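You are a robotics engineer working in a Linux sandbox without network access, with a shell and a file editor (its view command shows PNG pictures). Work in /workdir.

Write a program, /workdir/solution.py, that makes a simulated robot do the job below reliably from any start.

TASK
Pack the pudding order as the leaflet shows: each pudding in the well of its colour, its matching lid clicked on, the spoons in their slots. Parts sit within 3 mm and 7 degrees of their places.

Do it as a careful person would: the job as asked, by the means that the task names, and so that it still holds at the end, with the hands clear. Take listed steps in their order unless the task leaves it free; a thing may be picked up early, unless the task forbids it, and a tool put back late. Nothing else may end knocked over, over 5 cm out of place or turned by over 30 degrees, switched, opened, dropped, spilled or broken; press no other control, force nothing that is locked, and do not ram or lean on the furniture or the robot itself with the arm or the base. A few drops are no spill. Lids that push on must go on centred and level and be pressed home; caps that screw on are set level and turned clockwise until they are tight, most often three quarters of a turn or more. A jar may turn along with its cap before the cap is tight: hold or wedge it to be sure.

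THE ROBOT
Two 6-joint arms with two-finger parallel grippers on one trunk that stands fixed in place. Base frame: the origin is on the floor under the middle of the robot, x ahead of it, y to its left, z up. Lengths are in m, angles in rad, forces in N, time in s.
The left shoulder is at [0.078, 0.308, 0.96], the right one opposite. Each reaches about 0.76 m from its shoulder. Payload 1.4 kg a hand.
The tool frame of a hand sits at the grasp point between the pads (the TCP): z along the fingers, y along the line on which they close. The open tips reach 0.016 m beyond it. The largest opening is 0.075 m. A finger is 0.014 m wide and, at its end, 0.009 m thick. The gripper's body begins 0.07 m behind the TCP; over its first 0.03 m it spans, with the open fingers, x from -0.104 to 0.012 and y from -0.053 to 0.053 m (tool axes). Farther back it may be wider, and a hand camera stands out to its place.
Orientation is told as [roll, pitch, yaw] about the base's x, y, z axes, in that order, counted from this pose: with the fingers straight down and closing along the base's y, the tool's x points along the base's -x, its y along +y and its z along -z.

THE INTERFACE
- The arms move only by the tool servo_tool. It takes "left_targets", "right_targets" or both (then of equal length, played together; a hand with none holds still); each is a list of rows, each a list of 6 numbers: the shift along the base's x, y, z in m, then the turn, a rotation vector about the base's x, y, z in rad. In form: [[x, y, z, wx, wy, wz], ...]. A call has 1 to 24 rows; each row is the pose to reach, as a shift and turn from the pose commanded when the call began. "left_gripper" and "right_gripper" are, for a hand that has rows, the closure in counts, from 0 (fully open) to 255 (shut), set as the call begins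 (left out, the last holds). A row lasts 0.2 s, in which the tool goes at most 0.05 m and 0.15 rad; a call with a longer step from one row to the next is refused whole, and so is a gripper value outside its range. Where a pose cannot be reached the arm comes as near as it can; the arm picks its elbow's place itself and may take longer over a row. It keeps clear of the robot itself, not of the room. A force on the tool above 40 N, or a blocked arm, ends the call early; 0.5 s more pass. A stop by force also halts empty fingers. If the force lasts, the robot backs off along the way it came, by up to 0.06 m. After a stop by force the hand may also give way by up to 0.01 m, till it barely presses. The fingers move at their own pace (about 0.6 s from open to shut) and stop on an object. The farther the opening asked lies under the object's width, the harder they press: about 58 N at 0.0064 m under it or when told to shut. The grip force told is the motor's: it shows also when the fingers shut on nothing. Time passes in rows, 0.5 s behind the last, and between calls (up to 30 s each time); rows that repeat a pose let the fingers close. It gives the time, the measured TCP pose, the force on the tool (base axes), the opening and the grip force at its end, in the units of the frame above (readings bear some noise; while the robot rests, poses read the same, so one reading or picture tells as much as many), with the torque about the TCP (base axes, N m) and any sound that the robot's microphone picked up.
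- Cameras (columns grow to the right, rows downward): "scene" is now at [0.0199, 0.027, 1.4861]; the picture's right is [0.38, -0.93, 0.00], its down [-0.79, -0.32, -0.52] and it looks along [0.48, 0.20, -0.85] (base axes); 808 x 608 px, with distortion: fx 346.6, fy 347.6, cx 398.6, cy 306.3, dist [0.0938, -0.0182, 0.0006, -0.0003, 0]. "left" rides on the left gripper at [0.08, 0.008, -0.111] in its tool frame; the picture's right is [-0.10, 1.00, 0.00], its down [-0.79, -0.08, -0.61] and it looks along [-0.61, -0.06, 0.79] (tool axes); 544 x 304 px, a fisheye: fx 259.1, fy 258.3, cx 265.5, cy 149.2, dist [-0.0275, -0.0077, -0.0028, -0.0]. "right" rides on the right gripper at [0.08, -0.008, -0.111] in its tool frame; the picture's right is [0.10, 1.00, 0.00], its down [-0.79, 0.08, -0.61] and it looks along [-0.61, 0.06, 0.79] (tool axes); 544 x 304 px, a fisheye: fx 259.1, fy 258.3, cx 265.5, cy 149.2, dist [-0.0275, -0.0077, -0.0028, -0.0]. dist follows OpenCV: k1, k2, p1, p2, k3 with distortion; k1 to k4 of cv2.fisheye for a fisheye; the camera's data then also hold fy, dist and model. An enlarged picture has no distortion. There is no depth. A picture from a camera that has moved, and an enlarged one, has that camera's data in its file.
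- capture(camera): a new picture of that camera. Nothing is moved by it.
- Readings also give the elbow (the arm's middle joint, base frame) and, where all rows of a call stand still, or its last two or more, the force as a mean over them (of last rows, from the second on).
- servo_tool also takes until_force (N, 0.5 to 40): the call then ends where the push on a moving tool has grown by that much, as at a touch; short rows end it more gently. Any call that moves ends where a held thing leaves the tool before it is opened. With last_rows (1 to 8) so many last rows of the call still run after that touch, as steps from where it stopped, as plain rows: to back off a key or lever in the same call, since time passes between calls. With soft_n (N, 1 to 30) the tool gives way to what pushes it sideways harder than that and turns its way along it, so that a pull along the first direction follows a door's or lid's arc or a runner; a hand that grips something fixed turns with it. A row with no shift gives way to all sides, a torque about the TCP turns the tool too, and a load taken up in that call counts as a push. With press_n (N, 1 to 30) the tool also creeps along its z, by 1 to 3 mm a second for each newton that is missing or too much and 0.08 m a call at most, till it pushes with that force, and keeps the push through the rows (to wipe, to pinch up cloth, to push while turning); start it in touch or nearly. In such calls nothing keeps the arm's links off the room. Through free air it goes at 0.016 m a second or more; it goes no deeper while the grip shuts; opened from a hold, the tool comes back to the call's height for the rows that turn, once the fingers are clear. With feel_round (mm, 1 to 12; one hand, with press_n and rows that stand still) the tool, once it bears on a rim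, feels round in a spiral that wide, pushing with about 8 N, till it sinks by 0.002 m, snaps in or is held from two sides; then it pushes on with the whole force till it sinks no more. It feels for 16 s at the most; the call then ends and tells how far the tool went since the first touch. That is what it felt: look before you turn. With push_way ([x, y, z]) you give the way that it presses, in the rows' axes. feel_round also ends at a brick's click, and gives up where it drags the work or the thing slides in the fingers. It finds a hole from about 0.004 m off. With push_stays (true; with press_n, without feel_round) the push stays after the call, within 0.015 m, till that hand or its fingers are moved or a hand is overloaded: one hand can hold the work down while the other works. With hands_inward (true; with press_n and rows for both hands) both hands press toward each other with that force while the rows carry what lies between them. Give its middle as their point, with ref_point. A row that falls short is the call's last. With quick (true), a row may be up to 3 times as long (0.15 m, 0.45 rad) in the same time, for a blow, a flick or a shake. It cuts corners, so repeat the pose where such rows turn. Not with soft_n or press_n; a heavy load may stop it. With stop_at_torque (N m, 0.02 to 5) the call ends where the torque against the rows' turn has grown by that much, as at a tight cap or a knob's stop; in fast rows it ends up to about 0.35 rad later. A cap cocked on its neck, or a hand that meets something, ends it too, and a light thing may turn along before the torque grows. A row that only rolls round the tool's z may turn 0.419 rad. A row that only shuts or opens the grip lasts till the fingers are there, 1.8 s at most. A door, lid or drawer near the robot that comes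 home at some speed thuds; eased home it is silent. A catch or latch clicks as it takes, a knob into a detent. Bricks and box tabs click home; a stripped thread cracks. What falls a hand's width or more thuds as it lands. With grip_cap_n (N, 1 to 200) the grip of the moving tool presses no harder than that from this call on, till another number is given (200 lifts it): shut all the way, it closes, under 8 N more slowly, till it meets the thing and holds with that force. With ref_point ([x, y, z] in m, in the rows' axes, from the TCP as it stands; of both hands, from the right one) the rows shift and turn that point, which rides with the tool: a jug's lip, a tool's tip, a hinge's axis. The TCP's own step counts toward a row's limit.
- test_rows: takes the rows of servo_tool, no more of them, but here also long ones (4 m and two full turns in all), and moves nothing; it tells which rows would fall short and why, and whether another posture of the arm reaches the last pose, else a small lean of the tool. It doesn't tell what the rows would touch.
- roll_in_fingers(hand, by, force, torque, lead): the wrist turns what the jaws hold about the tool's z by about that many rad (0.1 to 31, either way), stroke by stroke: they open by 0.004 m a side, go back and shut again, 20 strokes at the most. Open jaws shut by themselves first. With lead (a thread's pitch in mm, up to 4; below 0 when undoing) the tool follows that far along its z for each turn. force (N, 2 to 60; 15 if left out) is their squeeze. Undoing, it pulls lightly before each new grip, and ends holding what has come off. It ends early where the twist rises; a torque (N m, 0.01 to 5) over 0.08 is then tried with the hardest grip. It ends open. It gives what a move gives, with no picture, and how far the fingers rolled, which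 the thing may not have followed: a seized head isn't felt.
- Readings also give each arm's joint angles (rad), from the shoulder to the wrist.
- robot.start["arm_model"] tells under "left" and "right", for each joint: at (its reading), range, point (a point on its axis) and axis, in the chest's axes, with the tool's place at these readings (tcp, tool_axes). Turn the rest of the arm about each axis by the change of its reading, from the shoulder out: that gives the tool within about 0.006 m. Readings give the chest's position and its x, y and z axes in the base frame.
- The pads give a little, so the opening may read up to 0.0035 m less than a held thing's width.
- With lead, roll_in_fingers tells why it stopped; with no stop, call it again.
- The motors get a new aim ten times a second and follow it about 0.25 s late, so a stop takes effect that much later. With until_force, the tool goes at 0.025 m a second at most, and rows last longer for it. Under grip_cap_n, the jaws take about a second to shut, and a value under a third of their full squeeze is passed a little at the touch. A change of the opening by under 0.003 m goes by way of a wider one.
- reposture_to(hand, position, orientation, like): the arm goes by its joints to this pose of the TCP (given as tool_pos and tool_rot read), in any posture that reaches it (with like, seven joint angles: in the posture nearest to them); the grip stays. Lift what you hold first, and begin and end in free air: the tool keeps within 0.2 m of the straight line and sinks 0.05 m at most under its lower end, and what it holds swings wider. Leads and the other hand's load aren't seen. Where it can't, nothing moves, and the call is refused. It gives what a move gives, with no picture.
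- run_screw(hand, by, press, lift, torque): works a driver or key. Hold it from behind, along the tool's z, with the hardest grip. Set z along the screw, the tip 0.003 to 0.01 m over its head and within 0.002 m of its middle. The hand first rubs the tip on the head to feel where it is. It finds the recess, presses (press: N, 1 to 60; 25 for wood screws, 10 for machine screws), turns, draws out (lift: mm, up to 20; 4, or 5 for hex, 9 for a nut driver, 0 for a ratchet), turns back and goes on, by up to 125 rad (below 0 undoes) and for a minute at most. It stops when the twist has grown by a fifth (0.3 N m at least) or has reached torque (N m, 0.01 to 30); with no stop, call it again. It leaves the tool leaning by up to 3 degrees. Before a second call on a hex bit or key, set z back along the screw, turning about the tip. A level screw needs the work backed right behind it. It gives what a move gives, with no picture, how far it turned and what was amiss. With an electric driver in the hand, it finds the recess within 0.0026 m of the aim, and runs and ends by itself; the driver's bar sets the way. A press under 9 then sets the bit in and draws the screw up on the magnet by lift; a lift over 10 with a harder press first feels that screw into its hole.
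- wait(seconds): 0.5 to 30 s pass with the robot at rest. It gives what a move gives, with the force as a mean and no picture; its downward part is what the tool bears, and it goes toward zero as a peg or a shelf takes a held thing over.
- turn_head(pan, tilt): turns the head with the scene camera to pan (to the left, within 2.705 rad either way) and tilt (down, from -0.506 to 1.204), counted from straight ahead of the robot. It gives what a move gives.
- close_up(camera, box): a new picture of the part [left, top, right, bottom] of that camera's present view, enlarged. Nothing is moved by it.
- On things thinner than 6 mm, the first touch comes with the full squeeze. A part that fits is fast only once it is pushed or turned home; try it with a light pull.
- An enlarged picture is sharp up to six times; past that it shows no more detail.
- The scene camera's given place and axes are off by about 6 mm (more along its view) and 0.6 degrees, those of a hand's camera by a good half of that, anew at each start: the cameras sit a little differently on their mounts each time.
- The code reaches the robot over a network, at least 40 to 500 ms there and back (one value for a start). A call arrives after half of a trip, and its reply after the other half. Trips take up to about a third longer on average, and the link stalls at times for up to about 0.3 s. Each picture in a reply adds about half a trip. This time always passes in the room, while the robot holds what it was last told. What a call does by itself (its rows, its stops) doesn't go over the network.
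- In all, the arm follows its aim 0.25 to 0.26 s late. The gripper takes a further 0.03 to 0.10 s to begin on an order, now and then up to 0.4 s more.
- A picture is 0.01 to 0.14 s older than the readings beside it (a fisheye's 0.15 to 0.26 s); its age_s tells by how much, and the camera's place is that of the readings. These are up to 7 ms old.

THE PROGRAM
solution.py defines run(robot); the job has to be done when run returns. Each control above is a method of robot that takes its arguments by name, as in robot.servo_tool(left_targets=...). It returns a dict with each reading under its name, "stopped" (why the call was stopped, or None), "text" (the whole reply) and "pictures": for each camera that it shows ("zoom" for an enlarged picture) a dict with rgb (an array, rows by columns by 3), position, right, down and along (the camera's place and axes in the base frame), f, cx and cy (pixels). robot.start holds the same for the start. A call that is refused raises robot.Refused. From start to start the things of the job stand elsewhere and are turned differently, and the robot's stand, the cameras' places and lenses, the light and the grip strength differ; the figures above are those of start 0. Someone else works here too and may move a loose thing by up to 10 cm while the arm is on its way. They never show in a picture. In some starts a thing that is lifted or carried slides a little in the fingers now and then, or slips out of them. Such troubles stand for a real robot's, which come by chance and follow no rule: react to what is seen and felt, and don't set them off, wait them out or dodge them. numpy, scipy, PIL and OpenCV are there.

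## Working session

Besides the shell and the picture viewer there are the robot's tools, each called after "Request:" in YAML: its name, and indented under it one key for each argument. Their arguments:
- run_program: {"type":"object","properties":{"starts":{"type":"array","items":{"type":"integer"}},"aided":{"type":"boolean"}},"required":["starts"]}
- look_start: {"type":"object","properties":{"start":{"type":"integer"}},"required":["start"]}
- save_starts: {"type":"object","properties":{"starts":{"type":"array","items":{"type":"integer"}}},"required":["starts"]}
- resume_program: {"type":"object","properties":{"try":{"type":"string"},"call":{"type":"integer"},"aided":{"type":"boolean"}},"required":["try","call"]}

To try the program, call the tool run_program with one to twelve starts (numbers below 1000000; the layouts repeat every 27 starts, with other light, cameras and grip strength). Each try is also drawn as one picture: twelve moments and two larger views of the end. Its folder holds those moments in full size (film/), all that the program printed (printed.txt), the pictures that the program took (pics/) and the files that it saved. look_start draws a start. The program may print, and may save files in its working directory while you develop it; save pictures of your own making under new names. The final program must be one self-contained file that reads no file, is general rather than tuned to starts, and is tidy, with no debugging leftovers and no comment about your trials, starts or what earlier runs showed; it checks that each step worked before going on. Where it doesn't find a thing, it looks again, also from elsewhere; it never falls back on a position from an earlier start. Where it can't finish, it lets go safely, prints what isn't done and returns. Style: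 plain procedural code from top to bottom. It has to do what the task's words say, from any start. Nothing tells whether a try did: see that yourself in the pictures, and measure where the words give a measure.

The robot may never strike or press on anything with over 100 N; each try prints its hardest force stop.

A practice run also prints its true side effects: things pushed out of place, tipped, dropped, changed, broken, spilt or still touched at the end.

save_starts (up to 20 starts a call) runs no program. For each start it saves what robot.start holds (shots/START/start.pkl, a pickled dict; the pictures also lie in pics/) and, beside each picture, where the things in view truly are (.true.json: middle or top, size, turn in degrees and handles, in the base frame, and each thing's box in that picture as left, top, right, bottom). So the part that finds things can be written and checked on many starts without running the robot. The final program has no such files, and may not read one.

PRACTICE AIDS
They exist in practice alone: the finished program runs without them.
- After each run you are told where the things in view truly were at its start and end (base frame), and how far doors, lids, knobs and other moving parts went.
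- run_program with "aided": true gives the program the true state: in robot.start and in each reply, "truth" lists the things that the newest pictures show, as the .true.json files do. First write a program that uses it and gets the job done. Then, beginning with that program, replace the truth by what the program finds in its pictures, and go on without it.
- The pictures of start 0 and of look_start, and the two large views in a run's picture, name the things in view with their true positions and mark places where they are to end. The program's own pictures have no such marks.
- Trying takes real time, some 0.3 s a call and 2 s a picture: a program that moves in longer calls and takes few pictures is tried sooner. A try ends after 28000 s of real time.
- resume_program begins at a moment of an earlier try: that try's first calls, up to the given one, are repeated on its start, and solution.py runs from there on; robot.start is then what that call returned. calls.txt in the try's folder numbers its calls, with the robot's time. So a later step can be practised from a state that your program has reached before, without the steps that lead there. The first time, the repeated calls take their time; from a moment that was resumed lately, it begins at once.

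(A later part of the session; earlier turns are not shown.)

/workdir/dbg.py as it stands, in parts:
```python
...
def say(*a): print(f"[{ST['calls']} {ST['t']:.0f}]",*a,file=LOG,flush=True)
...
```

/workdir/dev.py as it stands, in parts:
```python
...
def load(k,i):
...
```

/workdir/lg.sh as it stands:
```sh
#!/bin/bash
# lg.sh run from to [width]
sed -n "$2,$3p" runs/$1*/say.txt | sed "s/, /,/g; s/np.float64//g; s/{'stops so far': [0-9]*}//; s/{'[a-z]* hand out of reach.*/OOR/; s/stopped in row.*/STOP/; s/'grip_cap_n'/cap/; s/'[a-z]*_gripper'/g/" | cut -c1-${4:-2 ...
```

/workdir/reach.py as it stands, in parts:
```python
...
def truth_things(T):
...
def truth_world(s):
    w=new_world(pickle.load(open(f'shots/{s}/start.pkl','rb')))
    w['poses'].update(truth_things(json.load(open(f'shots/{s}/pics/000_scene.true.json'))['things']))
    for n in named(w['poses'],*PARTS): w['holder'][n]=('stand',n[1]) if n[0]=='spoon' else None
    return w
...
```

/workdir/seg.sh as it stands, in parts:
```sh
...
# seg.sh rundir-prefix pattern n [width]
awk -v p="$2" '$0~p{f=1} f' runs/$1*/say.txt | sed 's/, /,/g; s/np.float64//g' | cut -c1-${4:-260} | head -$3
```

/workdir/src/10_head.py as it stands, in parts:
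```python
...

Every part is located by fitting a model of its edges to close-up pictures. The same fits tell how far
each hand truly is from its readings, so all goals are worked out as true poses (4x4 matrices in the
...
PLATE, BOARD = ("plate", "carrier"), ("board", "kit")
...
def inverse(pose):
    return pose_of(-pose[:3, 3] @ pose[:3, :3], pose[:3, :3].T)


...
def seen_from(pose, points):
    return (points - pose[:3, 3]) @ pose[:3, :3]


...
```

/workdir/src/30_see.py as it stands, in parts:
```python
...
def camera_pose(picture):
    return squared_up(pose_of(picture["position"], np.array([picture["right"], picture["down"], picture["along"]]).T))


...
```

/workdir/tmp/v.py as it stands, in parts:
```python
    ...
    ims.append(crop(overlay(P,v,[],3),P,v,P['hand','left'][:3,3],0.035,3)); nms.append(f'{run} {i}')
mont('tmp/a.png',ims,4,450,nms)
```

```bash
cd /workdir; ./lg.sh 019_start74 1 20 260; grep -n "RAISE" runs/019_start55/say.txt | cut -c1-100; ./lg.sh 019_start55 104 130 260
```

```text
[1 3]   servo l 13 cmd [-166.3,48.8,24.6] [2.0,-4.0,74.9] miss [0.0,1.9,-0.1] [0.5,0.0,-0.4] F [0.5,0.0,1.4] w 75.0 0.1   
[2 6]   servo r 16 cmd [-176.2,-318.1,-33.0] [-3.0,-3.2,-75.0] miss [128.0,126.0,13.5] [1.7,1.3,34.7] F [-0.9,0.2,-0.5] w 74.6 0.0  STOP
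[2 6] RAISE the right arm was stopped: STOP
[3 7]   servo r 7 cmd [-128.0,-126.0,-13.5] [-1.5,-1.1,-34.7] miss [120.5,116.4,10.3] [1.6,1.2,33.0] F [-1.4,0.8,-1.0] w 74.6 0.1  STOP
[3 7] RAISE the right arm was stopped: STOP
[4 9]   servo r 7 cmd [-120.5,-116.4,-10.3] [-1.7,-1.2,-33.0] miss [102.8,91.5,4.8] [1.4,1.6,28.0] F [-1.5,1.9,-2.3] w 74.6 0.1  STOP
[4 9] RAISE the right arm was stopped: STOP
[5 10]   servo r 6 cmd [-102.8,-91.5,-4.8] [-1.6,-1.6,-28.0] miss [94.7,81.2,3.3] [1.6,1.4,25.3] F [-2.2,2.1,-1.7] w 74.6 0.1  STOP
[5 10] RAISE the right arm was stopped: STOP
[6 11]   servo r 5 cmd [-94.7,-81.2,-3.3] [-1.5,-1.4,-25.4] miss [89.0,74.5,2.8] [1.6,1.1,23.7] F [-0.7,-0.5,-0.1] w 74.6 0.1  STOP
[6 11] RAISE the right arm was stopped: STOP
[6 11] END real 14 cpu 1
3:[2 7] RAISE the right arm was stopped: stopped in row 11 (right hand): the arm was blocked; the co
116:[102 280] RAISE the right arm does not get there
120:[105 284] RAISE the right arm does not get there
124:[108 287] RAISE the right arm does not get there
128:[111 290] RAISE the right arm does not get there
[92 264]   servo r 2 cmd [1.4,0.2,2.2] [0.1,-0.3,-0.2] miss [-0.2,-0.1,-0.2] [-0.2,-0.1,-0.2] F [1.2,-0.2,-0.6] w 2.0 17.9   
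[92 264]  homed [0.4,0.5,0.8] in 3
[93 266]   servo r 5 cmd [0.3,0.4,-25.0] [0.0,0.0,0.0] miss [1.2,0.7,2.9] [0.0,-0.2,-0.1] F [0.8,-0.5,1.1] w 2.0 17.8   
[94 267]   servo r 4 cmd [-0.8,-0.4,-20.3] [0.0,0.0,0.0] miss [4.0,2.2,8.7] [0.9,-1.9,0.3] F [-2.1,-2.0,5.2] w 1.5 18.0   
[95 268]   servo r 2 cmd [0.0,0.0,11.6] [0.0,0.0,0.0] miss [-2.7,-0.5,-8.8] [-0.3,1.3,0.0] F [1.3,-0.3,-2.2] w 1.7 18.4   
[96 270]   servo r 1 cmd [0.0,0.0,0.0] [0.0,0.0,0.0] miss [-0.7,-0.5,-1.8] [-0.2,0.4,-0.4] F [0.5,0.2,-0.6] w 14.8 0.1 {cap: 200,g: 204}  
[97 271]   servo r 5 cmd [-19.4,-19.0,42.6] [-0.1,-0.1,-0.0] miss [0.2,-0.5,1.3] [-0.2,0.2,-0.4] F [1.5,1.3,-0.4] w 14.8 0.0   
[99 271] LOOK fit69 r spoon:0 ok hand [2.0,2.2,-0.2] [0.0,-0.0,0.3] bias [0.1,-3.7,-9.5] [1.7,3.2,-1.3]  target [-0.0,-0.2,-0.1] [-1.2,-0.7,-0.3] fix [0.94,0.94] r/cucoc=0.54 r/sp0=0.96 r/sp1=0.82 r/sp3=0.92 s/licoc=0.62 s/sp0=0.93 s/sp1=0.86 s/sp3=0.93
[99 271]  SEAT spoon:0 slot:3 [-0.6,0.8,-0.1] 2.0 True
[100 278]   servo r 21 cmd [-237.6,-274.2,87.3] [7.9,58.1,-92.7] miss [111.1,145.7,-41.0] [-15.0,-31.6,43.6] F [0.6,-0.4,0.4] w 14.8 0.1   OOR
[101 279]   servo r 14 cmd [-175.7,-182.0,56.6] [24.6,28.7,-67.7] miss [175.9,181.6,-56.5] [-24.6,-28.8,67.5] F [0.0,0.2,-0.4] w 14.8 0.0   OOR
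[102 280]   servo r 14 cmd [-175.9,-181.6,56.5] [24.7,28.8,-67.5] miss [175.9,181.6,-56.4] [-24.7,-28.8,67.5] F [0.2,0.3,-1.5] w 14.8 0.1   OOR
[102 280] RAISE the right arm does not get there
[103 281]   servo r 14 cmd [-175.9,-181.6,56.4] [24.7,28.8,-67.5] miss [175.9,181.6,-56.4] [-24.7,-28.8,67.5] F [-0.2,0.1,-0.3] w 14.8 0.1   OOR
[104 282]   servo r 14 cmd [-175.9,-181.6,56.4] [24.7,28.8,-67.5] miss [175.9,181.6,-56.4] [-24.7,-28.8,67.5] F [-0.3,0.0,-0.3] w 14.8 0.1   OOR
[105 284]   servo r 14 cmd [-175.9,-181.6,56.4] [24.7,28.8,-67.5] miss [175.9,181.6,-56.3] [-24.7,-28.8,67.5] F [-0.6,-0.1,0.2] w 14.8 0.1   OOR
[105 284] RAISE the right arm does not get there
[106 284]   servo r 14 cmd [-175.9,-181.6,56.3] [24.7,28.8,-67.5] miss [175.9,181.6,-56.3] [-24.7,-28.8,67.5] F [0.6,-0.1,0.2] w 14.8 0.0   OOR
[107 286]   servo r 14 cmd [-175.9,-181.6,56.3] [24.7,28.8,-67.5] miss [175.9,181.6,-56.3] [-24.7,-28.8,67.5] F [0.2,0.7,-0.3] w 14.8 0.0   OOR
[108 287]   servo r 14 cmd [-175.9,-181.6,56.3] [24.7,28.8,-67.5] miss [175.9,181.6,-56.3] [-24.7,-28.8,67.5] F [-0.5,0.8,-1.1] w 14.8 0.0   OOR
[108 287] RAISE the right arm does not get there
[109 288]   servo r 14 cmd [-175.9,-181.6,56.3] [24.7,28.8,-67.5] miss [176.0,181.6,-56.2] [-24.7,-28.8,67.5] F [0.1,-0.6,0.5] w 14.8 0.1   OOR
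[110 289]   servo r 14 cmd [-176.0,-181.6,56.2] [24.7,28.8,-67.5] miss [176.0,181.6,-56.2] [-24.7,-28.8,67.5] F [-0.2,0.4,0.1] w 14.8 0.1   OOR
[111 290]   servo r 14 cmd [-176.0,-181.6,56.2] [24.7,28.8,-67.5] miss [176.0,181.6,-56.2] [-24.7,-28.8,67.5] F [-0.1,0.1,-0.3] w 14.8 0.1   OOR
[111 290] RAISE the right arm does not get there
[111 290] END real 727 cpu 128
```

View /workdir/runs/019_start74/film.png

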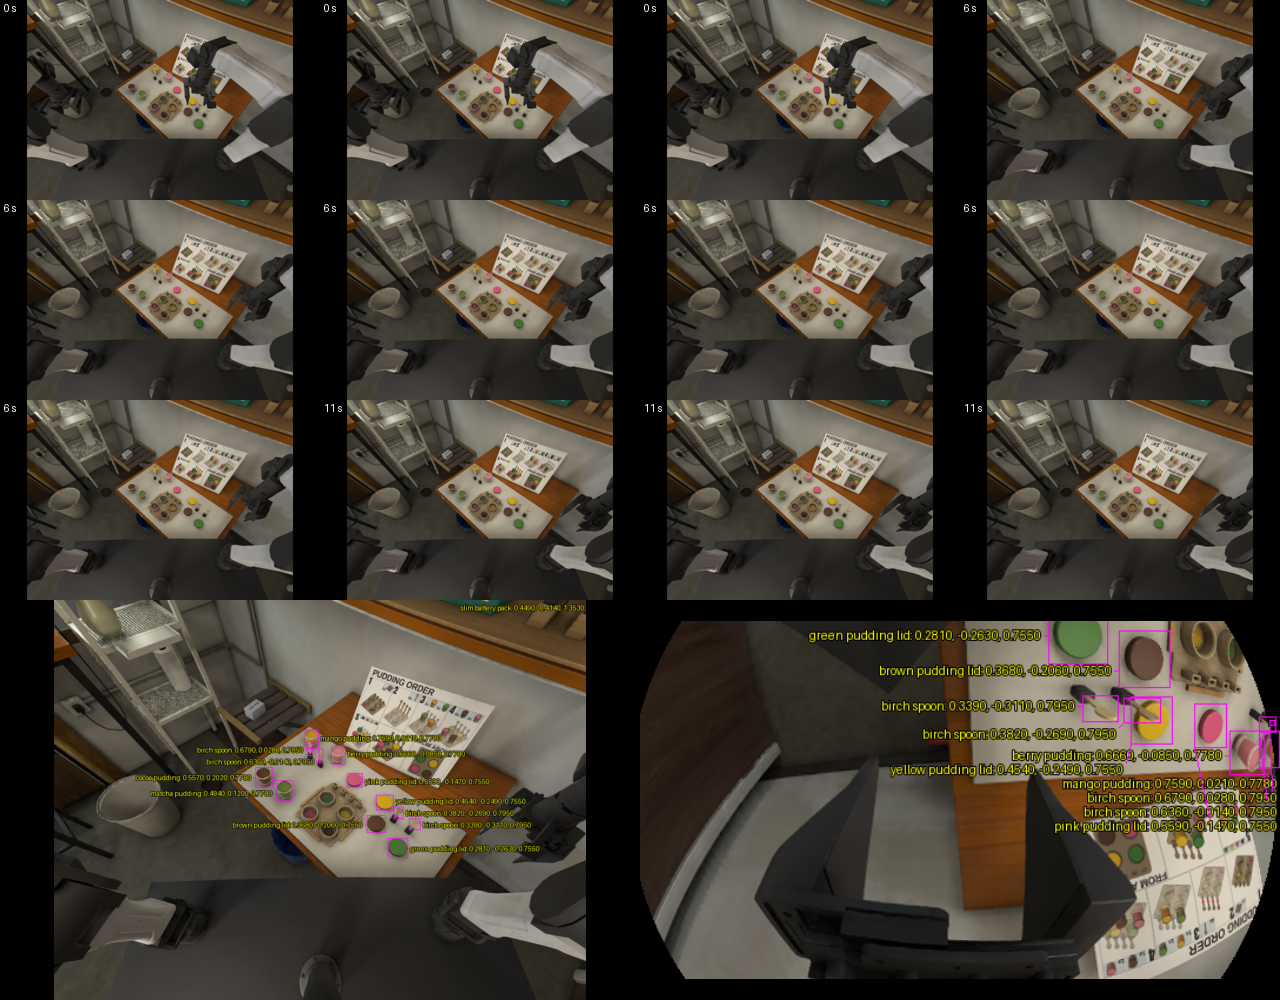

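```bash
cd /workdir && export OMP_NUM_THREADS=1 && cat > tmp/shelf.py <<'E'
import sys; sys.path.insert(0,'.')
from reach import *
ims=[]
for s in (0,1,5,7):
    st=pickle.load(open(f'shots/{s}/start.pkl','rb')); T=json.load(open(f'shots/{s}/pics/000_scene.true.json'))['things']; P=truth_things(T); p=st['pictures']['scene']
    cam=inverse(P[BOARD])@camera_pose(p); print(s,np.round(cam[:3,3],3),[(t['name'],np.round(seen_from(P[BOARD],np.array(t['centre'])),3),t.get('size')) for t in T if not any(k in t['name'] for k in('pudding','spoon','carrier'))])
    # virtual level camera looking along board x
    f=500; W,H=640,330; u,v=np.meshgrid(np.arange(W)-W/2,np.arange(H)+60.); rays=np.dstack([np.full(u.shape,f),-u,-v])@cam[:3,:3]
    x,y=rays[...,0]/rays[...,2],rays[...,1]/rays[...,2]; r2=x*x+y*y; k=1+p['dist'][0]*r2+p['dist'][1]*r2*r2
    im=cv2.remap(p['rgb'],(p['cx']+p['f']*x*k).astype('f4'),(p['cy']+p['fy']*y*k).astype('f4'),cv2.INTER_CUBIC)
    for sl in np.arange(0.15,0.8,0.05): cv2.putText(im,f'-{sl:.2f}',(300,int(sl*f-60)+4),0,0.35,(0,255,255),1)
    ims.append(im)
cv2.imwrite('tmp/a.png',np.vstack([np.hstack(ims[:2]),np.hstack(ims[2:])])[...,::-1])
for r in ('019_start74','019_start55'):
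    w=pickle.load(open(f'runs/{r}/world.pkl','rb')); print(w['right']['reading'][:3,3])
E
python3 tmp/shelf.py; sed -n 1,4p runs/019_start55/say.txt | cut -c1-200;  sed -n 112,115p runs/019_start55/say.txt | cut -c120-400
```

```text
0 [-0.31  -0.183  0.738] []
1 [-0.302 -0.254  0.739] [('slim battery pack', array([ 0.28 , -0.18 ,  0.605]), [0.015, 0.062, 0.12])]
5 [-0.407 -0.007  0.736] []
7 [-0.357 -0.208  0.733] []
[ 0.1995 -0.4139  0.9928]
[ 0.2871 -0.3038  0.935 ]
[1 5]   servo l 19 cmd [-210.1, 391.2, 23.6] [2.3, -3.5, 75.0] miss [-0.7, -2.2, -0.8] [0.1, 0.4, -0.1] F [1.1, -1.1, -1.0] w 75.0 0.1   
[2 7]   servo r 15 cmd [-171.2, -308.7, -21.1] [-3.0, -3.2, -74.9] miss [115.6, 97.7, 8.1] [1.5, 0.8, 30.3] F [-0.5, 1.6, -1.1] w 75.0 0.0  stopped in row 11 (right hand): the arm was blocked; the com
[2 7] RAISE the right arm was stopped: stopped in row 11 (right hand): the arm was blocked; the commanded pose is now the measured one
[3 10]   servo r 6 cmd [-115.6, -97.7, -8.1] [-1.2, -0.7, -30.3] miss [1.7, 2.6, 1.2] [0.0, 0.2, -0.0] F [0.0, 0.8, -0.3] w 75.0 0.0   {'the right forearm leant on something, up to 25 N': '', 'stops s

[0.6, -0.4, 0.4] w 14.8 0.1   {'right hand out of reach, approached as far as the arm can': "row 14 (row 14: the arm would meet the robot's body; short by 0.022 m and 0.122 rad)", 'stops so far': 1}
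 [0.0, 0.2, -0.4] w 14.8 0.0   {'right hand out of reach, approached as far as the arm can': "row 1 (row 1: the arm would meet the robot's body; short by 0.008 m and 0.035 rad)", 'stops so far': 1}
 [0.2, 0.3, -1.5] w 14.8 0.1   {'right hand out of reach, approached as far as the arm can': "row 1 (row 1: the arm would meet the robot's body; short by 0.008 m and 0.035 rad)", 'stops so far': 1}
```

View /workdir/tmp/a.png

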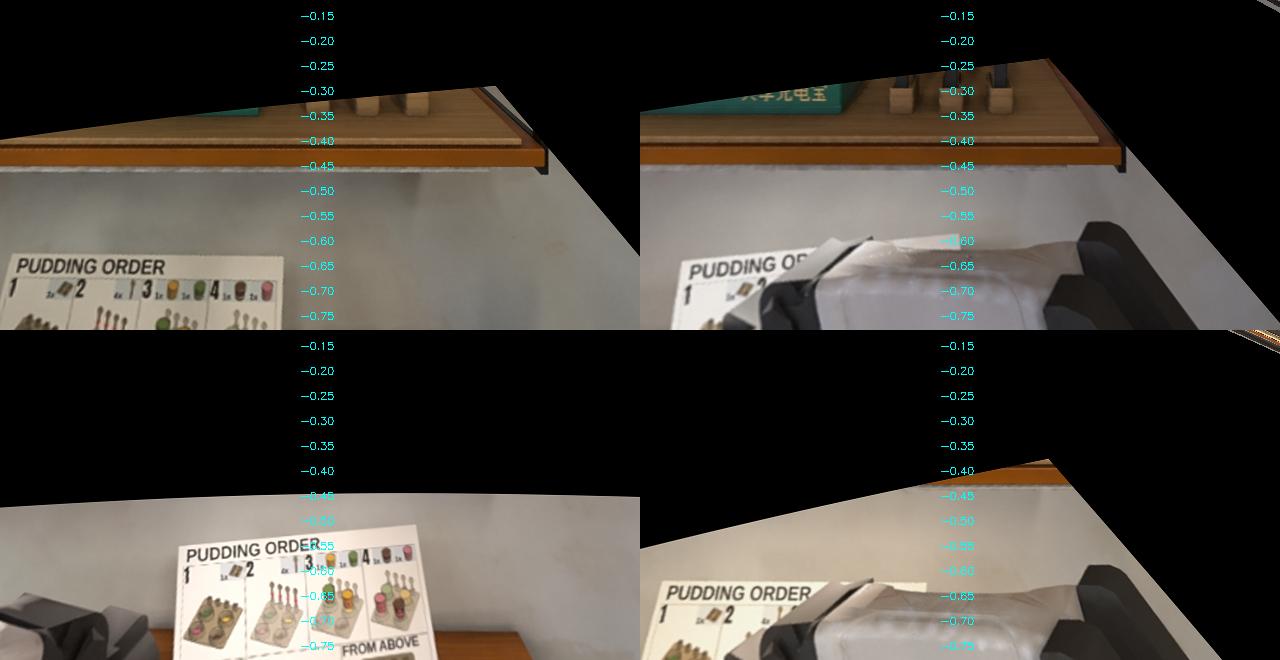

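```bash
cd /workdir && grep -c "leant" runs/01[3-9]*/say.txt | grep -v ":0"; grep -h -o "'the [a-z]* [a-z ]* leant[^']*'" runs/0*/say.txt | sort | uniq -c | sort -rn | head -20; grep -h -o "{'[a-zA-Z ,]*" runs/01[3-9]*/say.txt | sort | uniq -c | sort -rn | head -20
```

```text
runs/019_start55/say.txt:2
runs/019_start74/say.txt:5
      2 'the right forearm leant on something, up to 20 N'
      1 'the right forearm leant on something, up to 25 N'
      1 'the right forearm leant on something, up to 19 N'
      1 'the right forearm leant on something, up to 16 N'
      1 'the right forearm leant on something, up to 14 N'
      1 'the right forearm leant on something, up to 12 N'
    479 {'grip
    300 {'right
    296 {'stops so far
    234 {'left
     69 {'heard
     29 {'right hand out of reach, approached as far as the arm can
     28 {'spoon
     18 {'left hand out of reach, approached as far as the arm can
     18 {'cup
     11 {'stopped in row 
     11 {'lid
      7 {'the right forearm leant on something, up to 
```

```bash
cd /workdir && for s in 55 72 73; do echo == $s; grep -n "PICK\|PUT\|RAISE\|SURVEY\|SEAT" runs/019_start$s/say.txt | sed 's/s\/cu.*unconf/unconf/; s/, /,/g' | cut -c1-130 | head -18; done
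```

```text
== 55
3:[2 7] RAISE the right arm was stopped: stopped in row 11 (right hand): the arm was blocked; the commanded pose is now the measur
17:[7 10] SURVEY fit2 fits 48 carrier 0.96 [-0.4,0.5]  unconfirmed [] new {'spoon:0': ([674.0,26.2],'stand:0'),'spoon:1': ([631.6,
21:[10 50]  SEAT spoon:1 stand:1 [0.1,-0.1,0.1] 0.1 False
23:[13 59] SURVEY fit50 fits 1 carrier 0.96 [-0.1,0.0] unconfirmed [] new {}
24:[13 59] PICK spoon:3 r 10 0.003 spin 45.0 cost 0.1 stand:3 [335.1,-314.8,748.6] real 263
33:[21 103] PUT spoon:3 r 10 0.003 spin 45.1 cost 0.0 slot:1
44:[32 119]  SEAT spoon:3 slot:1 [0.2,0.5,0.4] 0.2 True
47:[36 127] SURVEY fit54 fits 1 carrier 0.94 [0.5,0.6] unconfirmed [] new {}
48:[36 127] PICK spoon:1 r 50 0.003 spin 44.7 cost 0.1 stand:1 [631.6,-16.5,748.1] real 395
58:[45 161] PUT spoon:1 r 50 0.003 spin 45.6 cost 0.1 slot:2
84:[72 208]  SEAT spoon:1 slot:2 [-0.3,0.4,-0.5] 1.7 True
87:[76 221] SURVEY fit66 fits 1 carrier 0.93 [4.2,-2.7] unconfirmed [] new {'spoon:1': ([465.3,-130.7],'slot:2'),'spoon:3': ([492.
88:[76 221] PICK spoon:0 r 65 0.003 spin 44.2 cost 0.1 stand:0 [673.4,25.8,747.8] real 605
98:[85 251] PUT spoon:0 r 65 0.003 spin 45.4 cost 0.3 slot:3
112:[99 271]  SEAT spoon:0 slot:3 [-0.6,0.8,-0.1] 2.0 True
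116:[102 280] RAISE the right arm does not get there
120:[105 284] RAISE the right arm does not get there
124:[108 287] RAISE the right arm does not get there
== 72
15:[6 8] SURVEY fit2 fits 55 carrier 0.92 [-0.5,0.5]  unconfirmed [] new {'spoon:0': ([663.3,17.8],'stand:1'),'spoon:1': ([408.2,-
19:[9 48]  SEAT spoon:0 stand:1 [0.0,-0.0,0.0] 0.1 False
21:[12 58] SURVEY fit57 fits 1 carrier 0.92 [-0.1,-0.0] unconfirmed [] new {}
22:[12 58] PICK spoon:0 r 58 0.003 spin 44.8 cost 0.1 stand:1 [663.3,18.0,747.8] real 288
33:[22 103] PUT spoon:0 r 58 0.003 spin 44.9 cost 0.1 slot:0
57:[47 140]  SEAT spoon:0 slot:0 [0.6,-0.3,0.4] 0.3 True
60:[51 149] SURVEY fit65 fits 1 carrier 0.92 [0.9,-0.2] unconfirmed [] new {}
61:[51 149] PICK spoon:3 r 77 0.003 spin 45.3 cost 4.6 stand:0 [705.4,60.3,747.7] real 483
72:[61 188] PUT spoon:3 r 77 0.003 spin 45.3 cost 0.4 slot:1
90:[86 252] RAISE it does not go into its place
92:[87 253] PUT spoon:3 r 77 0.003 spin 45.3 cost 0.4 slot:1
120:[119 319]  SEAT spoon:3 slot:1 [-0.2,0.3,-1.8] 1.2 True
123:[123 332] SURVEY fit104 fits 1 carrier 0.9 [2.4,-2.9] unconfirmed [] new {'cup:matcha': ([490.2,156.8],None)}
124:[123 332] PICK spoon:2 r 10 0.003 spin 44.8 cost 0.1 stand:3 [365.7,-278.9,748.5] real 952
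133:[131 360] PUT spoon:2 r 10 0.003 spin 45.8 cost 0.0 slot:3
145:[143 377]  SEAT spoon:2 slot:3 [-0.9,0.8,-0.4] 2.1 True
148:[147 386] SURVEY fit108 fits 1 carrier 0.91 [0.8,0.3] unconfirmed [] new {'cup:mango': ([642.9,-81.3],None)}
149:[147 386] PICK spoon:1 r 20 0.003 spin 45.5 cost 0.1 stand:2 [407.7,-236.1,748.4] real 1056
== 73
16:[7 9] SURVEY fit2 fits 50 carrier 0.95 [-0.5,0.5]  unconfirmed [] new {'spoon:0': ([678.5,16.7],'stand:1'),'spoon:1': ([420.6,-
20:[10 48]  SEAT spoon:0 stand:1 [0.1,0.2,0.1] 0.0 False
22:[13 57] SURVEY fit52 fits 1 carrier 0.94 [0.0,0.0] unconfirmed [] new {}
23:[13 57] PICK spoon:0 r 58 0.003 spin 44.0 cost 0.6 stand:1 [678.5,16.7,748.2] real 260
34:[23 102] PUT spoon:0 r 58 0.003 spin 44.3 cost 0.1 slot:0
48:[37 118]  SEAT spoon:0 slot:0 [0.8,-0.1,0.8] 0.1 True
51:[41 127] SURVEY fit58 fits 1 carrier 0.95 [1.1,-0.1] unconfirmed [] new {}
52:[41 127] PICK spoon:3 r 77 0.003 spin 44.6 cost 5.7 stand:0 [720.8,59.0,748.3] real 418
70:[55 167] PUT spoon:3 r 77 0.003 spin 44.4 cost 0.4 slot:1
98:[86 219] RAISE it is not seen to sit right
99:[86 219]  SEAT spoon:3 slot:1 [0.0,0.0,0.0] 0.1 False
108:[90 231] SURVEY fit76 fits 49 carrier 0.82 [-4.4,-6.2] unconfirmed ['spoon:0','spoon:3'] new {}
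144:[120 294] PICK spoon:2 r 10 0.003 spin 44.0 cost 0.1 stand:3 [377.6,-277.6,748.2] real 816
153:[128 325] PUT spoon:2 r 10 0.003 spin 42.0 cost 0.1 slot:2
165:[140 341] RAISE it is not seen to sit right
166:[140 341]  SEAT spoon:2 slot:2 [0.5,2.8,1.0] 4.1 False
173:[144 348] SURVEY fit213 fits 33 carrier 0.92 [1.6,-1.3] unconfirmed ['spoon:3'] new {'lid:mango': ([357.9,-164.7],None),'spoon
185:[154 372] PICK spoon:3 r 20 0.003 spin 41.8 cost 0.0 slot:3 [469.5,-127.9,754.0] real 960
```

View /workdir/runs/019_start72/film.png

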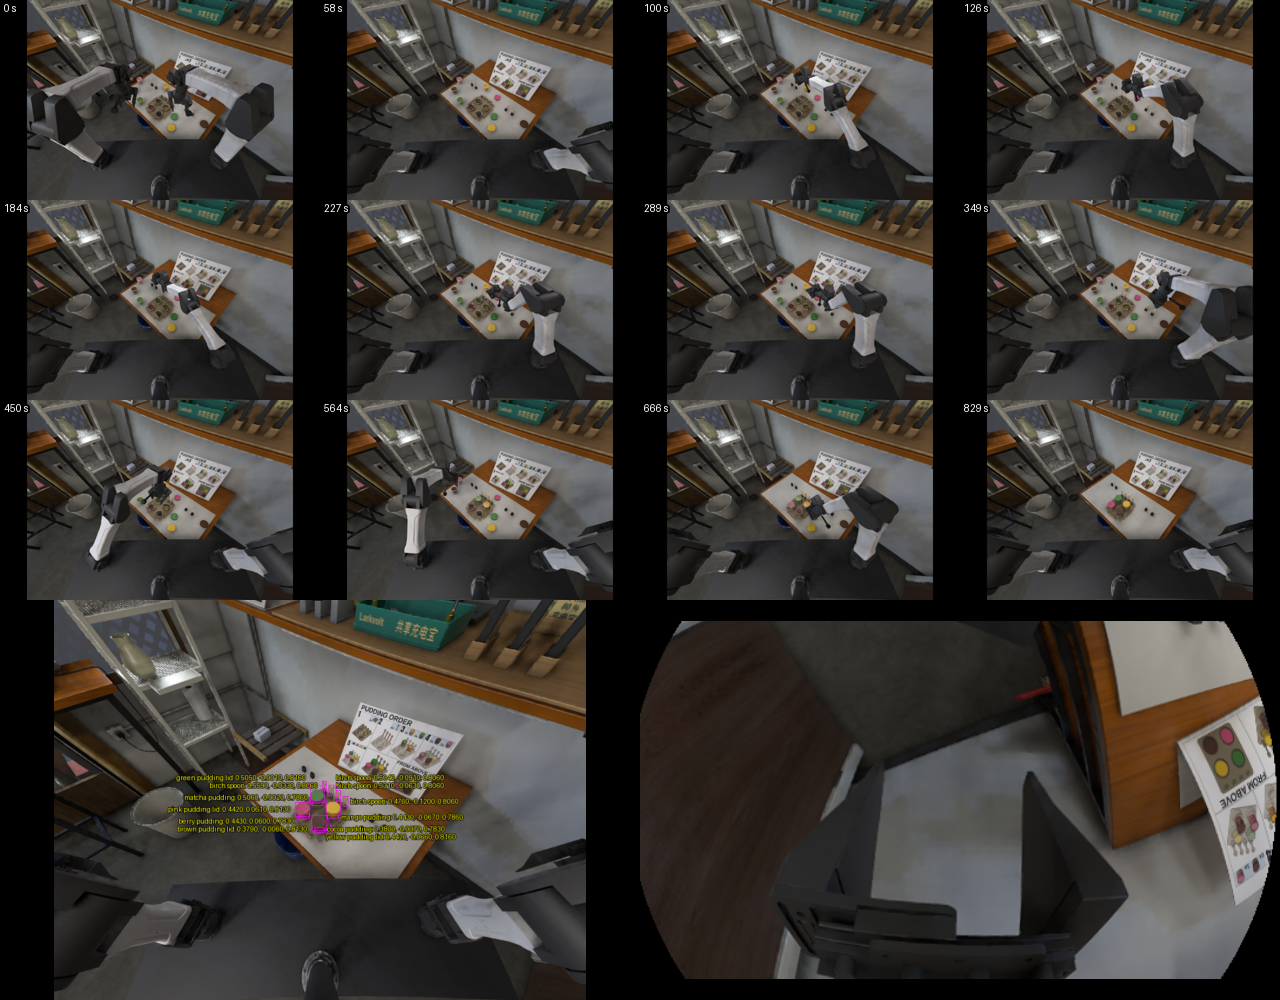

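```bash
cd /workdir && ./lg.sh 019_start55 58 84 250; ./lg.sh 019_start72 33 46 250;  ./lg.sh 019_start72 72 92 250
```

```text
[45 161] PUT spoon:1 r 50 0.003 spin 45.6 cost 0.1 slot:2
[46 165]   servo r 17 cmd [-169.0,-109.3,3.2] [-0.2,0.0,1.3] miss [2.1,1.9,9.2] [-0.0,-0.4,-0.2] F [-0.1,-0.4,1.5] w 1.9 17.7   
[48 165] LOOK fit56 r slot:2 ok hand [-0.4,0.5,-0.2] [0.1,-0.0,0.4] bias [-6.9,-4.1,-3.4] [-0.2,1.9,-2.2]  target [0.0,0.0,0.0] [0.0,0.0,0.0] inhand [-1.9,-0.4,-1.6] [0.2,-0.4,-0.3] fix [0.95,0.96] r/cucoc=0.93 r/sp3=0.98 r/sp1=0.91 s/sp3=0.95 s/sp1=
[49 170]   servo r 4 cmd [-0.9,-3.3,-26.9] [-0.1,1.0,-0.2] miss [-0.4,-1.8,-1.7] [0.0,-0.2,0.1] F [-2.9,-0.3,-0.4] w 1.9 18.0   
[50 171]   servo r 2 cmd [0.3,1.4,-1.0] [-0.0,0.1,-0.1] miss [-0.7,-0.5,-1.2] [-0.1,0.0,0.2] F [-0.3,0.5,0.6] w 1.9 18.3   
[51 172]   servo r 2 cmd [0.7,0.7,0.7] [0.0,0.0,-0.1] miss [-0.7,0.2,-0.6] [0.0,-0.0,0.2] F [-0.8,-1.8,-0.5] w 1.9 18.2   
[51 172]  homed [0.8,-0.1,0.8] in 2
[52 174]   servo r 5 cmd [0.6,-0.0,-25.0] [0.0,0.0,0.0] miss [7.6,4.5,15.4] [1.4,-1.8,0.3] F [-2.1,-0.6,6.1] w 2.0 18.2   
[53 175]   servo r 2 cmd [-1.4,-1.4,-9.6] [0.0,0.0,0.0] miss [3.9,3.1,3.4] [0.8,-1.0,0.5] F [-1.0,-0.3,1.6] w 2.0 18.1   
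[54 176]   servo r 2 cmd [-1.4,-1.4,-6.2] [0.0,0.0,0.0] miss [-1.8,-0.9,-1.2] [-0.4,0.3,-0.4] F [-0.7,-0.3,4.2] w 2.0 18.0   
[55 178]   servo r 2 cmd [-1.4,-1.4,-7.4] [0.0,0.0,0.0] miss [3.2,2.2,6.2] [0.6,-1.0,0.3] F [-3.5,-0.8,6.2] w 2.0 17.9   
[56 179]   servo r 4 cmd [0.0,0.0,23.8] [0.0,0.0,0.0] miss [-4.8,-3.1,-17.6] [-1.1,1.4,-0.2] F [1.5,1.6,-1.5] w 2.0 18.0   
[57 181]   servo r 3 cmd [-0.1,-0.0,20.0] [0.0,-0.0,-0.0] miss [-5.0,-2.5,-5.3] [-0.6,1.3,-0.1] F [0.8,-0.4,-1.0] w 2.0 17.8   
[58 182]   servo r 4 cmd [4.8,2.4,29.3] [0.6,-1.3,0.1] miss [-3.5,-2.0,-5.3] [-0.5,1.2,-0.4] F [-0.1,-0.2,-0.6] w 2.0 17.9   
[60 182] LOOK fit59 r slot:2 ok hand [-1.9,-4.1,-1.2] [0.4,-0.1,0.5] bias [-8.2,-7.9,-4.4] [0.0,1.9,-1.5]  target [0.0,0.0,0.0] [0.0,0.0,0.0] inhand [3.3,0.6,-0.5] [-0.2,7.4,-0.2] fix [0.59,0.49] r/cucoc=0.92 r/sp3=0.92 r/sp1=1.00 s/sp3=0.33 s/sp1=0.
[61 190]   servo r 2 cmd [-3.5,-2.6,-2.8] [4.1,-4.3,-1.2] miss [1.4,-1.1,-0.0] [-0.5,-0.2,-0.3] F [1.5,0.6,-0.6] w 2.0 17.8   
[63 190] LOOK fit62 r slot:2 ok hand [-1.1,0.6,-1.0] [0.4,-0.1,0.2] bias [-9.1,-7.3,-5.3] [0.7,2.0,-1.3]  target [0.0,0.0,0.0] [0.0,0.0,0.0] inhand [0.1,0.0,-0.2] [0.0,0.7,0.1] fix [0.6,0.49] r/cucoc=0.93 r/sp3=1.00 r/sp1=0.97 s/sp3=0.37 s/sp1=0.78
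[64 199]   servo r 3 cmd [-0.6,-0.9,-14.2] [0.6,-0.2,0.2] miss [1.7,-1.3,3.3] [0.3,-0.1,0.2] F [-0.2,1.3,0.8] w 2.0 17.8   
[65 200]   servo r 2 cmd [-1.4,0.9,-5.0] [-0.2,0.1,-0.1] miss [-0.7,-0.6,0.9] [0.2,-0.3,-0.0] F [0.2,-0.4,0.3] w 2.0 17.7   
[65 200]  homed [-0.1,0.5,-2.3] in 1
[66 202]   servo r 5 cmd [-0.1,0.4,-25.0] [0.0,0.0,0.0] miss [0.9,0.5,0.0] [0.0,-0.1,-0.1] F [0.3,0.1,1.5] w 2.0 18.0   
[67 204]   servo r 4 cmd [-0.6,-0.3,-20.6] [0.0,0.0,0.0] miss [3.6,1.6,10.4] [0.6,-1.6,0.3] F [-4.8,-1.7,6.5] w 2.0 17.7   
[68 205]   servo r 2 cmd [0.0,0.0,10.4] [0.0,0.0,0.0] miss [-0.6,-0.2,-9.4] [-0.1,0.5,-0.0] F [0.2,-0.3,0.2] w 2.0 17.5   
[69 206]   servo r 1 cmd [0.0,0.0,0.0] [0.0,0.0,0.0] miss [-1.6,-0.8,-2.1] [-0.1,0.7,-0.0] F [0.8,0.0,-1.6] w 15.0 0.2 {cap: 200,g: 204}  
[70 208]   servo r 5 cmd [-0.4,-0.0,50.5] [-0.0,0.0,-0.0] miss [-3.5,-1.4,-4.5] [-0.3,1.0,0.1] F [0.4,0.3,-0.7] w 15.0 0.1   
[72 208] LOOK fit65 r spoon:1 ok hand [-1.3,-0.0,-1.3] [0.2,-0.3,-0.8] bias [-10.4,-7.3,-6.6] [0.9,1.7,-2.1]  target [0.5,-0.6,-0.4] [-1.2,-1.0,-0.8] fix [0.6,0.8] r/cucoc=0.93 r/sp1=0.91 r/sp3=0.87 s/sp1=0.94 s/sp3=0.86
[72 208]  SEAT spoon:1 slot:2 [-0.3,0.4,-0.5] 1.7 True
[22 103] PUT spoon:0 r 58 0.003 spin 44.9 cost 0.1 slot:0
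[23 106]   servo r 11 cmd [-118.0,-53.3,-3.1] [-0.6,0.0,0.7] miss [0.8,3.6,7.2] [0.3,-0.6,-0.1] F [0.0,0.2,1.6] w 1.4 18.2   
[25 106] LOOK fit59 r slot:0 ok hand [-1.4,0.0,0.7] [-0.1,-0.3,0.1] bias [-7.9,-3.9,-8.4] [-4.2,-0.5,0.1]  target [0.0,0.0,0.0] [0.0,0.0,0.0] inhand [-1.2,-1.5,-0.6] [0.6,-1.0,-0.8] fix [0.95,0.9] r/cumat=0.86 r/cuman=0.93 r/sp3=1.00 r/sp0=0.92 s/sp0
[26 110]   servo r 4 cmd [0.4,-3.1,-23.1] [-0.3,2.3,0.1] miss [-4.0,-2.0,-3.6] [-0.3,0.3,0.0] F [-1.3,-0.5,-0.5] w 1.4 18.3   
[27 111]   servo r 2 cmd [3.4,1.8,0.4] [0.2,-0.2,-0.0] miss [0.1,-0.7,0.7] [-0.0,-0.0,0.1] F [-1.8,-0.1,0.5] w 1.4 18.2   
[28 112]   servo r 2 cmd [0.5,0.8,-0.4] [0.1,-0.0,-0.0] miss [0.5,0.1,0.2] [-0.1,-0.0,0.0] F [-1.0,-0.7,0.9] w 1.4 18.4   
[28 112]  homed [-0.4,0.2,-0.3] in 2
[29 114]   servo r 5 cmd [-0.3,0.1,-25.0] [0.0,0.0,0.0] miss [5.8,3.1,17.0] [1.1,-1.8,0.3] F [-3.1,-1.9,4.4] w 1.7 18.4   
[30 115]   servo r 2 cmd [-1.4,-1.4,-8.0] [0.0,0.0,0.0] miss [3.1,3.1,7.2] [0.7,-1.1,0.3] F [-3.1,-1.8,5.5] w 1.7 18.7   
[31 117]   servo r 5 cmd [0.0,0.0,24.2] [0.0,0.0,0.0] miss [-4.3,-2.7,-22.2] [-0.9,1.8,-0.1] F [0.4,0.8,-0.9] w 1.7 18.7   
[32 118]   servo r 4 cmd [-0.4,-0.2,31.5] [0.0,0.0,-0.0] miss [-4.5,-1.7,-6.5] [-0.8,1.3,-0.2] F [2.0,0.5,-1.0] w 1.7 18.6   
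[34 118] LOOK fit62 r slot:0 ok hand [0.2,-0.4,-0.1] [0.1,0.3,0.1] bias [-7.9,-4.3,-8.5] [-4.0,-0.3,0.3]  target [0.0,0.0,0.0] [0.0,0.0,0.0] inhand [4.1,0.0,-10.3] [0.1,8.0,-0.2] fix [0.47,0.35] r/cumat=0.79 r/cuman=0.90 r/sp3=1.00 r/sp0=0.89 s/sp0=0
[35 126]   servo r 3 cmd [-0.6,-0.8,-2.9] [5.4,-5.9,-0.4] miss [-1.5,-1.3,0.7] [-0.5,0.3,-0.0] F [3.4,2.2,-0.5] w 1.7 18.6   
[37 126] LOOK fit63 r slot:0 ok hand [0.3,1.5,-0.7] [-0.1,-0.3,0.1] bias [-7.1,-2.5,-9.2] [-4.0,-0.5,-0.1]  target [0.0,0.0,0.0] [0.0,0.0,0.0] inhand [1.3,0.2,0.3] [-0.1,0.1,0.3] fix [0.95,0.89] r/cumat=0.90 r/cuman=0.92 r/sp3=1.00 r/sp0=0.99 s/sp0=0
[61 188] PUT spoon:3 r 77 0.003 spin 45.3 cost 0.4 slot:1
[62 192]   servo r 18 cmd [-184.8,-122.4,-3.3] [-0.4,0.1,0.8] miss [-1.1,1.2,5.8] [0.4,-0.2,-0.2] F [-3.1,1.2,1.8] w 1.6 28.3   
[64 192] LOOK fit67 r slot:1 ok hand [0.3,0.4,-0.2] [0.1,-0.1,0.2] bias [-6.3,-1.9,-8.1] [-3.6,-0.3,-0.9]  target [0.0,0.0,0.0] [0.0,0.0,0.0] inhand [-2.8,-1.5,-0.2] [0.5,-0.7,-0.9] fix [0.93,0.9] r/cumat=0.92 r/cuman=0.89 r/sp0=0.98 r/sp3=0.93 s/cum
[65 197]   servo r 4 cmd [-0.1,-1.7,-22.5] [-0.3,1.5,0.5] miss [-2.2,-2.2,-0.0] [-0.3,-0.1,0.0] F [0.7,0.1,1.6] w 1.6 28.8   
[66 198]   servo r 2 cmd [1.7,1.9,-2.4] [0.2,0.1,-0.0] miss [0.8,0.0,-0.8] [-0.3,0.0,-0.0] F [-1.5,0.6,0.1] w 1.6 28.3   
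[66 198]  homed [-0.3,0.9,0.3] in 1
[67 200]   servo r 5 cmd [-0.2,0.6,-25.0] [0.0,0.0,0.0] miss [3.2,3.0,16.8] [1.3,-2.2,0.9] F [-3.1,-0.4,3.8] w 1.8 28.9   
[68 201]   servo r 2 cmd [-1.4,-1.4,-8.2] [0.0,0.0,0.0] miss [2.3,2.4,7.3] [0.5,-1.4,0.3] F [-2.7,-0.4,4.5] w 1.8 27.7   
[69 203]   servo r 5 cmd [0.0,0.0,24.1] [0.0,0.0,0.0] miss [-3.2,-2.9,-22.9] [-1.2,3.2,-0.5] F [2.3,0.7,-1.5] w 1.8 28.3   
[70 204]   servo r 4 cmd [-0.5,-0.2,33.3] [0.0,0.0,-0.0] miss [-3.1,-1.6,-5.0] [-0.4,1.1,-0.2] F [3.1,1.1,-1.9] w 1.8 28.5   
[72 204] LOOK fit70 r slot:1 ok hand [1.0,0.2,-0.4] [-0.2,0.0,0.2] bias [-6.4,-0.1,-8.0] [-3.8,-0.1,-1.0]  target [0.0,0.0,0.0] [0.0,0.0,0.0] inhand [7.0,0.7,-5.2] [-0.3,7.2,0.2] fix [0.45,0.55] r/cumat=0.77 r/cuman=0.85 r/sp0=0.81 r/sp3=0.80 s/liber
[73 212]   servo r 3 cmd [-0.8,-3.9,0.0] [5.0,-5.8,-0.4] miss [1.2,-1.5,6.4] [-0.3,-0.9,-0.3] F [0.1,-0.1,1.2] w 1.8 28.3   
[77 212] LOOK fit76 r slot:1 ok hand [-0.8,-1.1,-0.3] [0.1,-0.4,0.2] bias [-7.6,0.1,-7.6] [-4.9,-0.2,-1.1]  target [0.0,0.0,0.0] [0.0,0.0,0.0] inhand [0.5,0.6,0.5] [0.2,0.9,0.6] fix [0.41,0.53] r/cumat=0.79 r/cuman=0.77 r/sp0=0.80 r/sp3=0.91 s/cuman=
[78 227]   servo r 2 cmd [-1.1,0.8,-7.9] [0.4,1.5,0.3] miss [-3.5,1.0,-2.1] [0.1,0.3,0.2] F [-1.4,0.1,-1.5] w 1.8 28.2   
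[82 227] LOOK fit82 r slot:1 ok hand [-0.3,-1.2,-0.5] [0.3,-0.2,-0.2] bias [-8.1,-1.1,-8.0] [-4.7,-0.4,-1.2]  target [0.0,0.0,0.0] [0.0,0.0,0.0] inhand [-0.4,0.1,0.7] [0.1,0.4,-0.1] fix [0.5,0.53] r/cumat=0.73 r/cuman=0.78 r/sp0=0.88 r/sp3=0.95 s/cum
[83 243]   servo r 2 cmd [1.0,-0.2,2.8] [-0.2,-0.3,0.1] miss [-2.2,-0.8,-2.9] [0.0,0.5,-0.2] F [0.2,0.3,-1.1] w 1.8 28.5   
[85 243] LOOK fit85 r slot:1 ok hand [-0.0,0.3,-0.6] [0.0,0.1,-0.1] bias [-8.2,-0.9,-8.6] [-4.6,-0.4,-1.3]  target [0.0,0.0,0.0] [0.0,0.0,0.0] inhand [-0.1,0.1,-0.2] [0.1,0.1,0.0] fix [0.49,0.52] r/cumat=0.74 r/cuman=0.78 r/sp0=0.85 r/sp3=0.86 s/cuma
[86 252]   servo r 2 cmd [0.9,0.1,3.6] [-0.1,-0.6,0.3] miss [-2.2,-0.3,0.0] [0.0,0.2,0.2] F [-2.5,-0.8,1.1] w 1.8 28.0   
[86 252] RAISE it does not go into its place
[87 253]   wait 75.0 1.8 None
[87 253] PUT spoon:3 r 77 0.003 spin 45.3 cost 0.4 slot:1
```

```bash
cd /workdir && cat > putstat.py <<'E'
import sys,re,glob,numpy as np
kind=sys.argv[1]
for f in sorted(sum([glob.glob(f'runs/{a}*/say.txt') for a in sys.argv[2:]],[])):
    L=open(f).read().split('\n'); out=[]
    for i,l in enumerate(L):
        m=re.search(rf'PUT {kind}\S+ (\w) (\d+) (\S+) spin (\S+) cost \S+ (\S+)',l)
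        if not m: continue
        yaw=np.radians(float(m[4])); fw=np.array([np.cos(yaw),np.sin(yaw)]); sd=np.array([-fw[1],fw[0]]); s=f"{m[1]}{m[2]}{'E' if m[3]=='0.022' else ''}"
        for j in range(i+1,len(L)):
            if re.search('PUT|SEAT|SURVEY',L[j]): break
            if 'homed' in L[j] and 'cmd' in L[j+1]:
                h=np.array(eval(re.search(r'homed (\[.*?\])',L[j])[1])); c,ms=[np.array(eval(x)) for x in re.findall(r'(?:cmd|miss) (\[.*?\])',L[j+1])]
                s+=f" [{h[:2]@fw:.1f},{h[:2]@sd:.1f}|{ms[:2]@fw:.1f},{ms[:2]@sd:.1f},{ms[2]:.0f}]"
        out.append(s)
    print(f[5:16],'; '.join(out))
E
python3 putstat.py spoon 015 018 019
```

```text
015_start30 r65 [-0.4,0.6|0.2,-0.6,-1]; r30 [0.3,0.7|0.2,1.1,-2]; l78E [0.1,-0.6|-0.7,1.1,13]; r10 [0.8,0.3|0.8,0.7,-0]
015_start39 l70E [0.2,-0.4|0.3,0.6,2]; r50 [-0.5,0.9|0.1,-0.1,2]; l78E [-0.4,0.1|-0.4,-0.8,-1]; r30 [0.8,-0.5|0.2,0.1,4]
015_start41 r50 [-0.5,0.8|3.6,-2.6,16]; r65 [0.5,0.4|-0.2,-1.2,0]; r10 [-0.1,-0.6|-0.4,0.2,-0]; r20 [0.7,0.4|0.7,0.4,3]
015_start45 l60E; r58 [0.5,0.8|-0.1,-0.4,-0]; r10 [-0.0,-0.3|-0.9,-0.3,3]; r10 [-0.3,0.6|-0.9,0.4,-1]
018_start58 l10 [-0.1,1.0|-0.0,1.4,2]; r10 [0.1,-0.5|-1.0,1.5,-2]; l10 [0.7,0.8|-0.3,0.1,2]; r30 [0.1,0.8|0.0,-0.7,2]
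018_start59 r40 [0.8,-0.5|2.3,0.1,7]; r20 [0.3,1.0|-1.2,0.3,1]; l40 [-0.5,-0.1|0.4,1.7,2]; l10 [-0.3,-0.9|-0.7,-0.3,2]
018_start62 l10 [-0.5,0.3|0.4,0.5,-1]; l10 [0.6,-0.7|1.0,-1.7,0]; l0 [-0.2,0.3|-0.4,-0.2,1]; l10 [0.4,-0.1|-0.1,-0.1,-0]
018_start64 l0 [-0.7,0.4|0.5,-0.1,-0]; l10 [0.1,0.2|0.0,0.8,2]; l10 [-0.4,0.5|1.1,0.4,0]; l20 [-0.3,-0.3|1.4,-1.1,1]
018_start65 l10 [0.4,1.1|0.8,0.8,3]; l10 [-0.0,0.9|-0.3,-0.0,0]; r30 [-0.5,0.4|0.6,0.2,5]; r30 [-0.3,0.1|0.8,-0.7,-0]
018_start67 l10 [0.7,-0.0|2.0,0.2,2]; l10 [-0.1,1.0|0.1,0.5,6]; r30 [-0.4,-0.3|0.3,-1.1,7]; r20 [-0.5,-0.3|0.2,-0.4,4]
019_start55 r10 [0.1,-0.4|1.0,-0.6,5]; r50 [0.5,-0.6|8.5,-2.3,15] [0.3,0.4|1.0,-0.3,0]; r65 [0.6,0.1|1.3,-0.4,3]
019_start57 r65 [-0.1,-0.3|1.6,0.1,2]; r30 [0.1,-0.1|0.1,-0.1,4]; l60E [0.1,0.4|0.1,0.9,0]; r20 [0.6,0.6|0.2,0.1,1]
019_start60 r50 [0.8,-0.3|1.8,-1.0,2]; r65 [0.0,1.1|0.3,-1.1,-0]; r10 [0.9,0.5|-0.5,-0.8,-1]; r20 [-0.2,-0.4|-0.5,-0.2,0]
019_start61 r40 [0.9,-0.5|-0.1,0.7,-0]; r58 [-0.1,0.4|0.1,0.4,1]; r10 [-0.6,0.0|0.9,0.3,2]; r20 [0.2,-0.2|1.1,0.9,4]
019_start63 r10 [-0.1,-0.4|0.7,0.6,1]; r10 [-0.7,0.4|0.4,0.8,2]; r50 [-0.1,-0.6|10.5,-2.2,18] [0.6,0.6|2.8,-2.4,4]; r40 [0.2,-0.9|10.8,-1.3,17]
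019_start66 l70E [0.4,0.3|0.6,1.1,1]; r40 [1.0,-0.0|0.9,-0.1,1]; r30 [0.4,-0.4|0.9,1.5,0]
019_start68 r50 [-0.2,-0.5|0.8,0.4,2]; r65 [-0.5,0.8|-1.0,-0.6,-1]; r20 [0.6,-0.1|1.5,0.1,2]; r20 [-0.3,-0.4|-0.7,0.6,2]
019_start72 r58 [-0.1,0.4|6.3,-1.9,17] [0.1,-0.2|1.3,-0.6,0]; r77 [0.4,0.8|4.4,-0.2,17]; r77 [0.5,-0.1|4.4,-2.9,18] [0.1,0.3|-2.0,1.8,-3]; r10 [0.7,-0.7|1.2,0.1,-0]; r20 [0.2,0.1|0.3,0.1,5]
019_start73 r58 [-0.6,0.3|0.8,-0.5,1]; r77 [-0.4,0.8|4.6,-0.9,18] [-0.5,0.6|-0.5,-0.5,-0]; r10 [0.4,0.0|2.0,0.4,7]; r30 [-0.2,0.7|1.1,-0.1,1]
019_start74 
```

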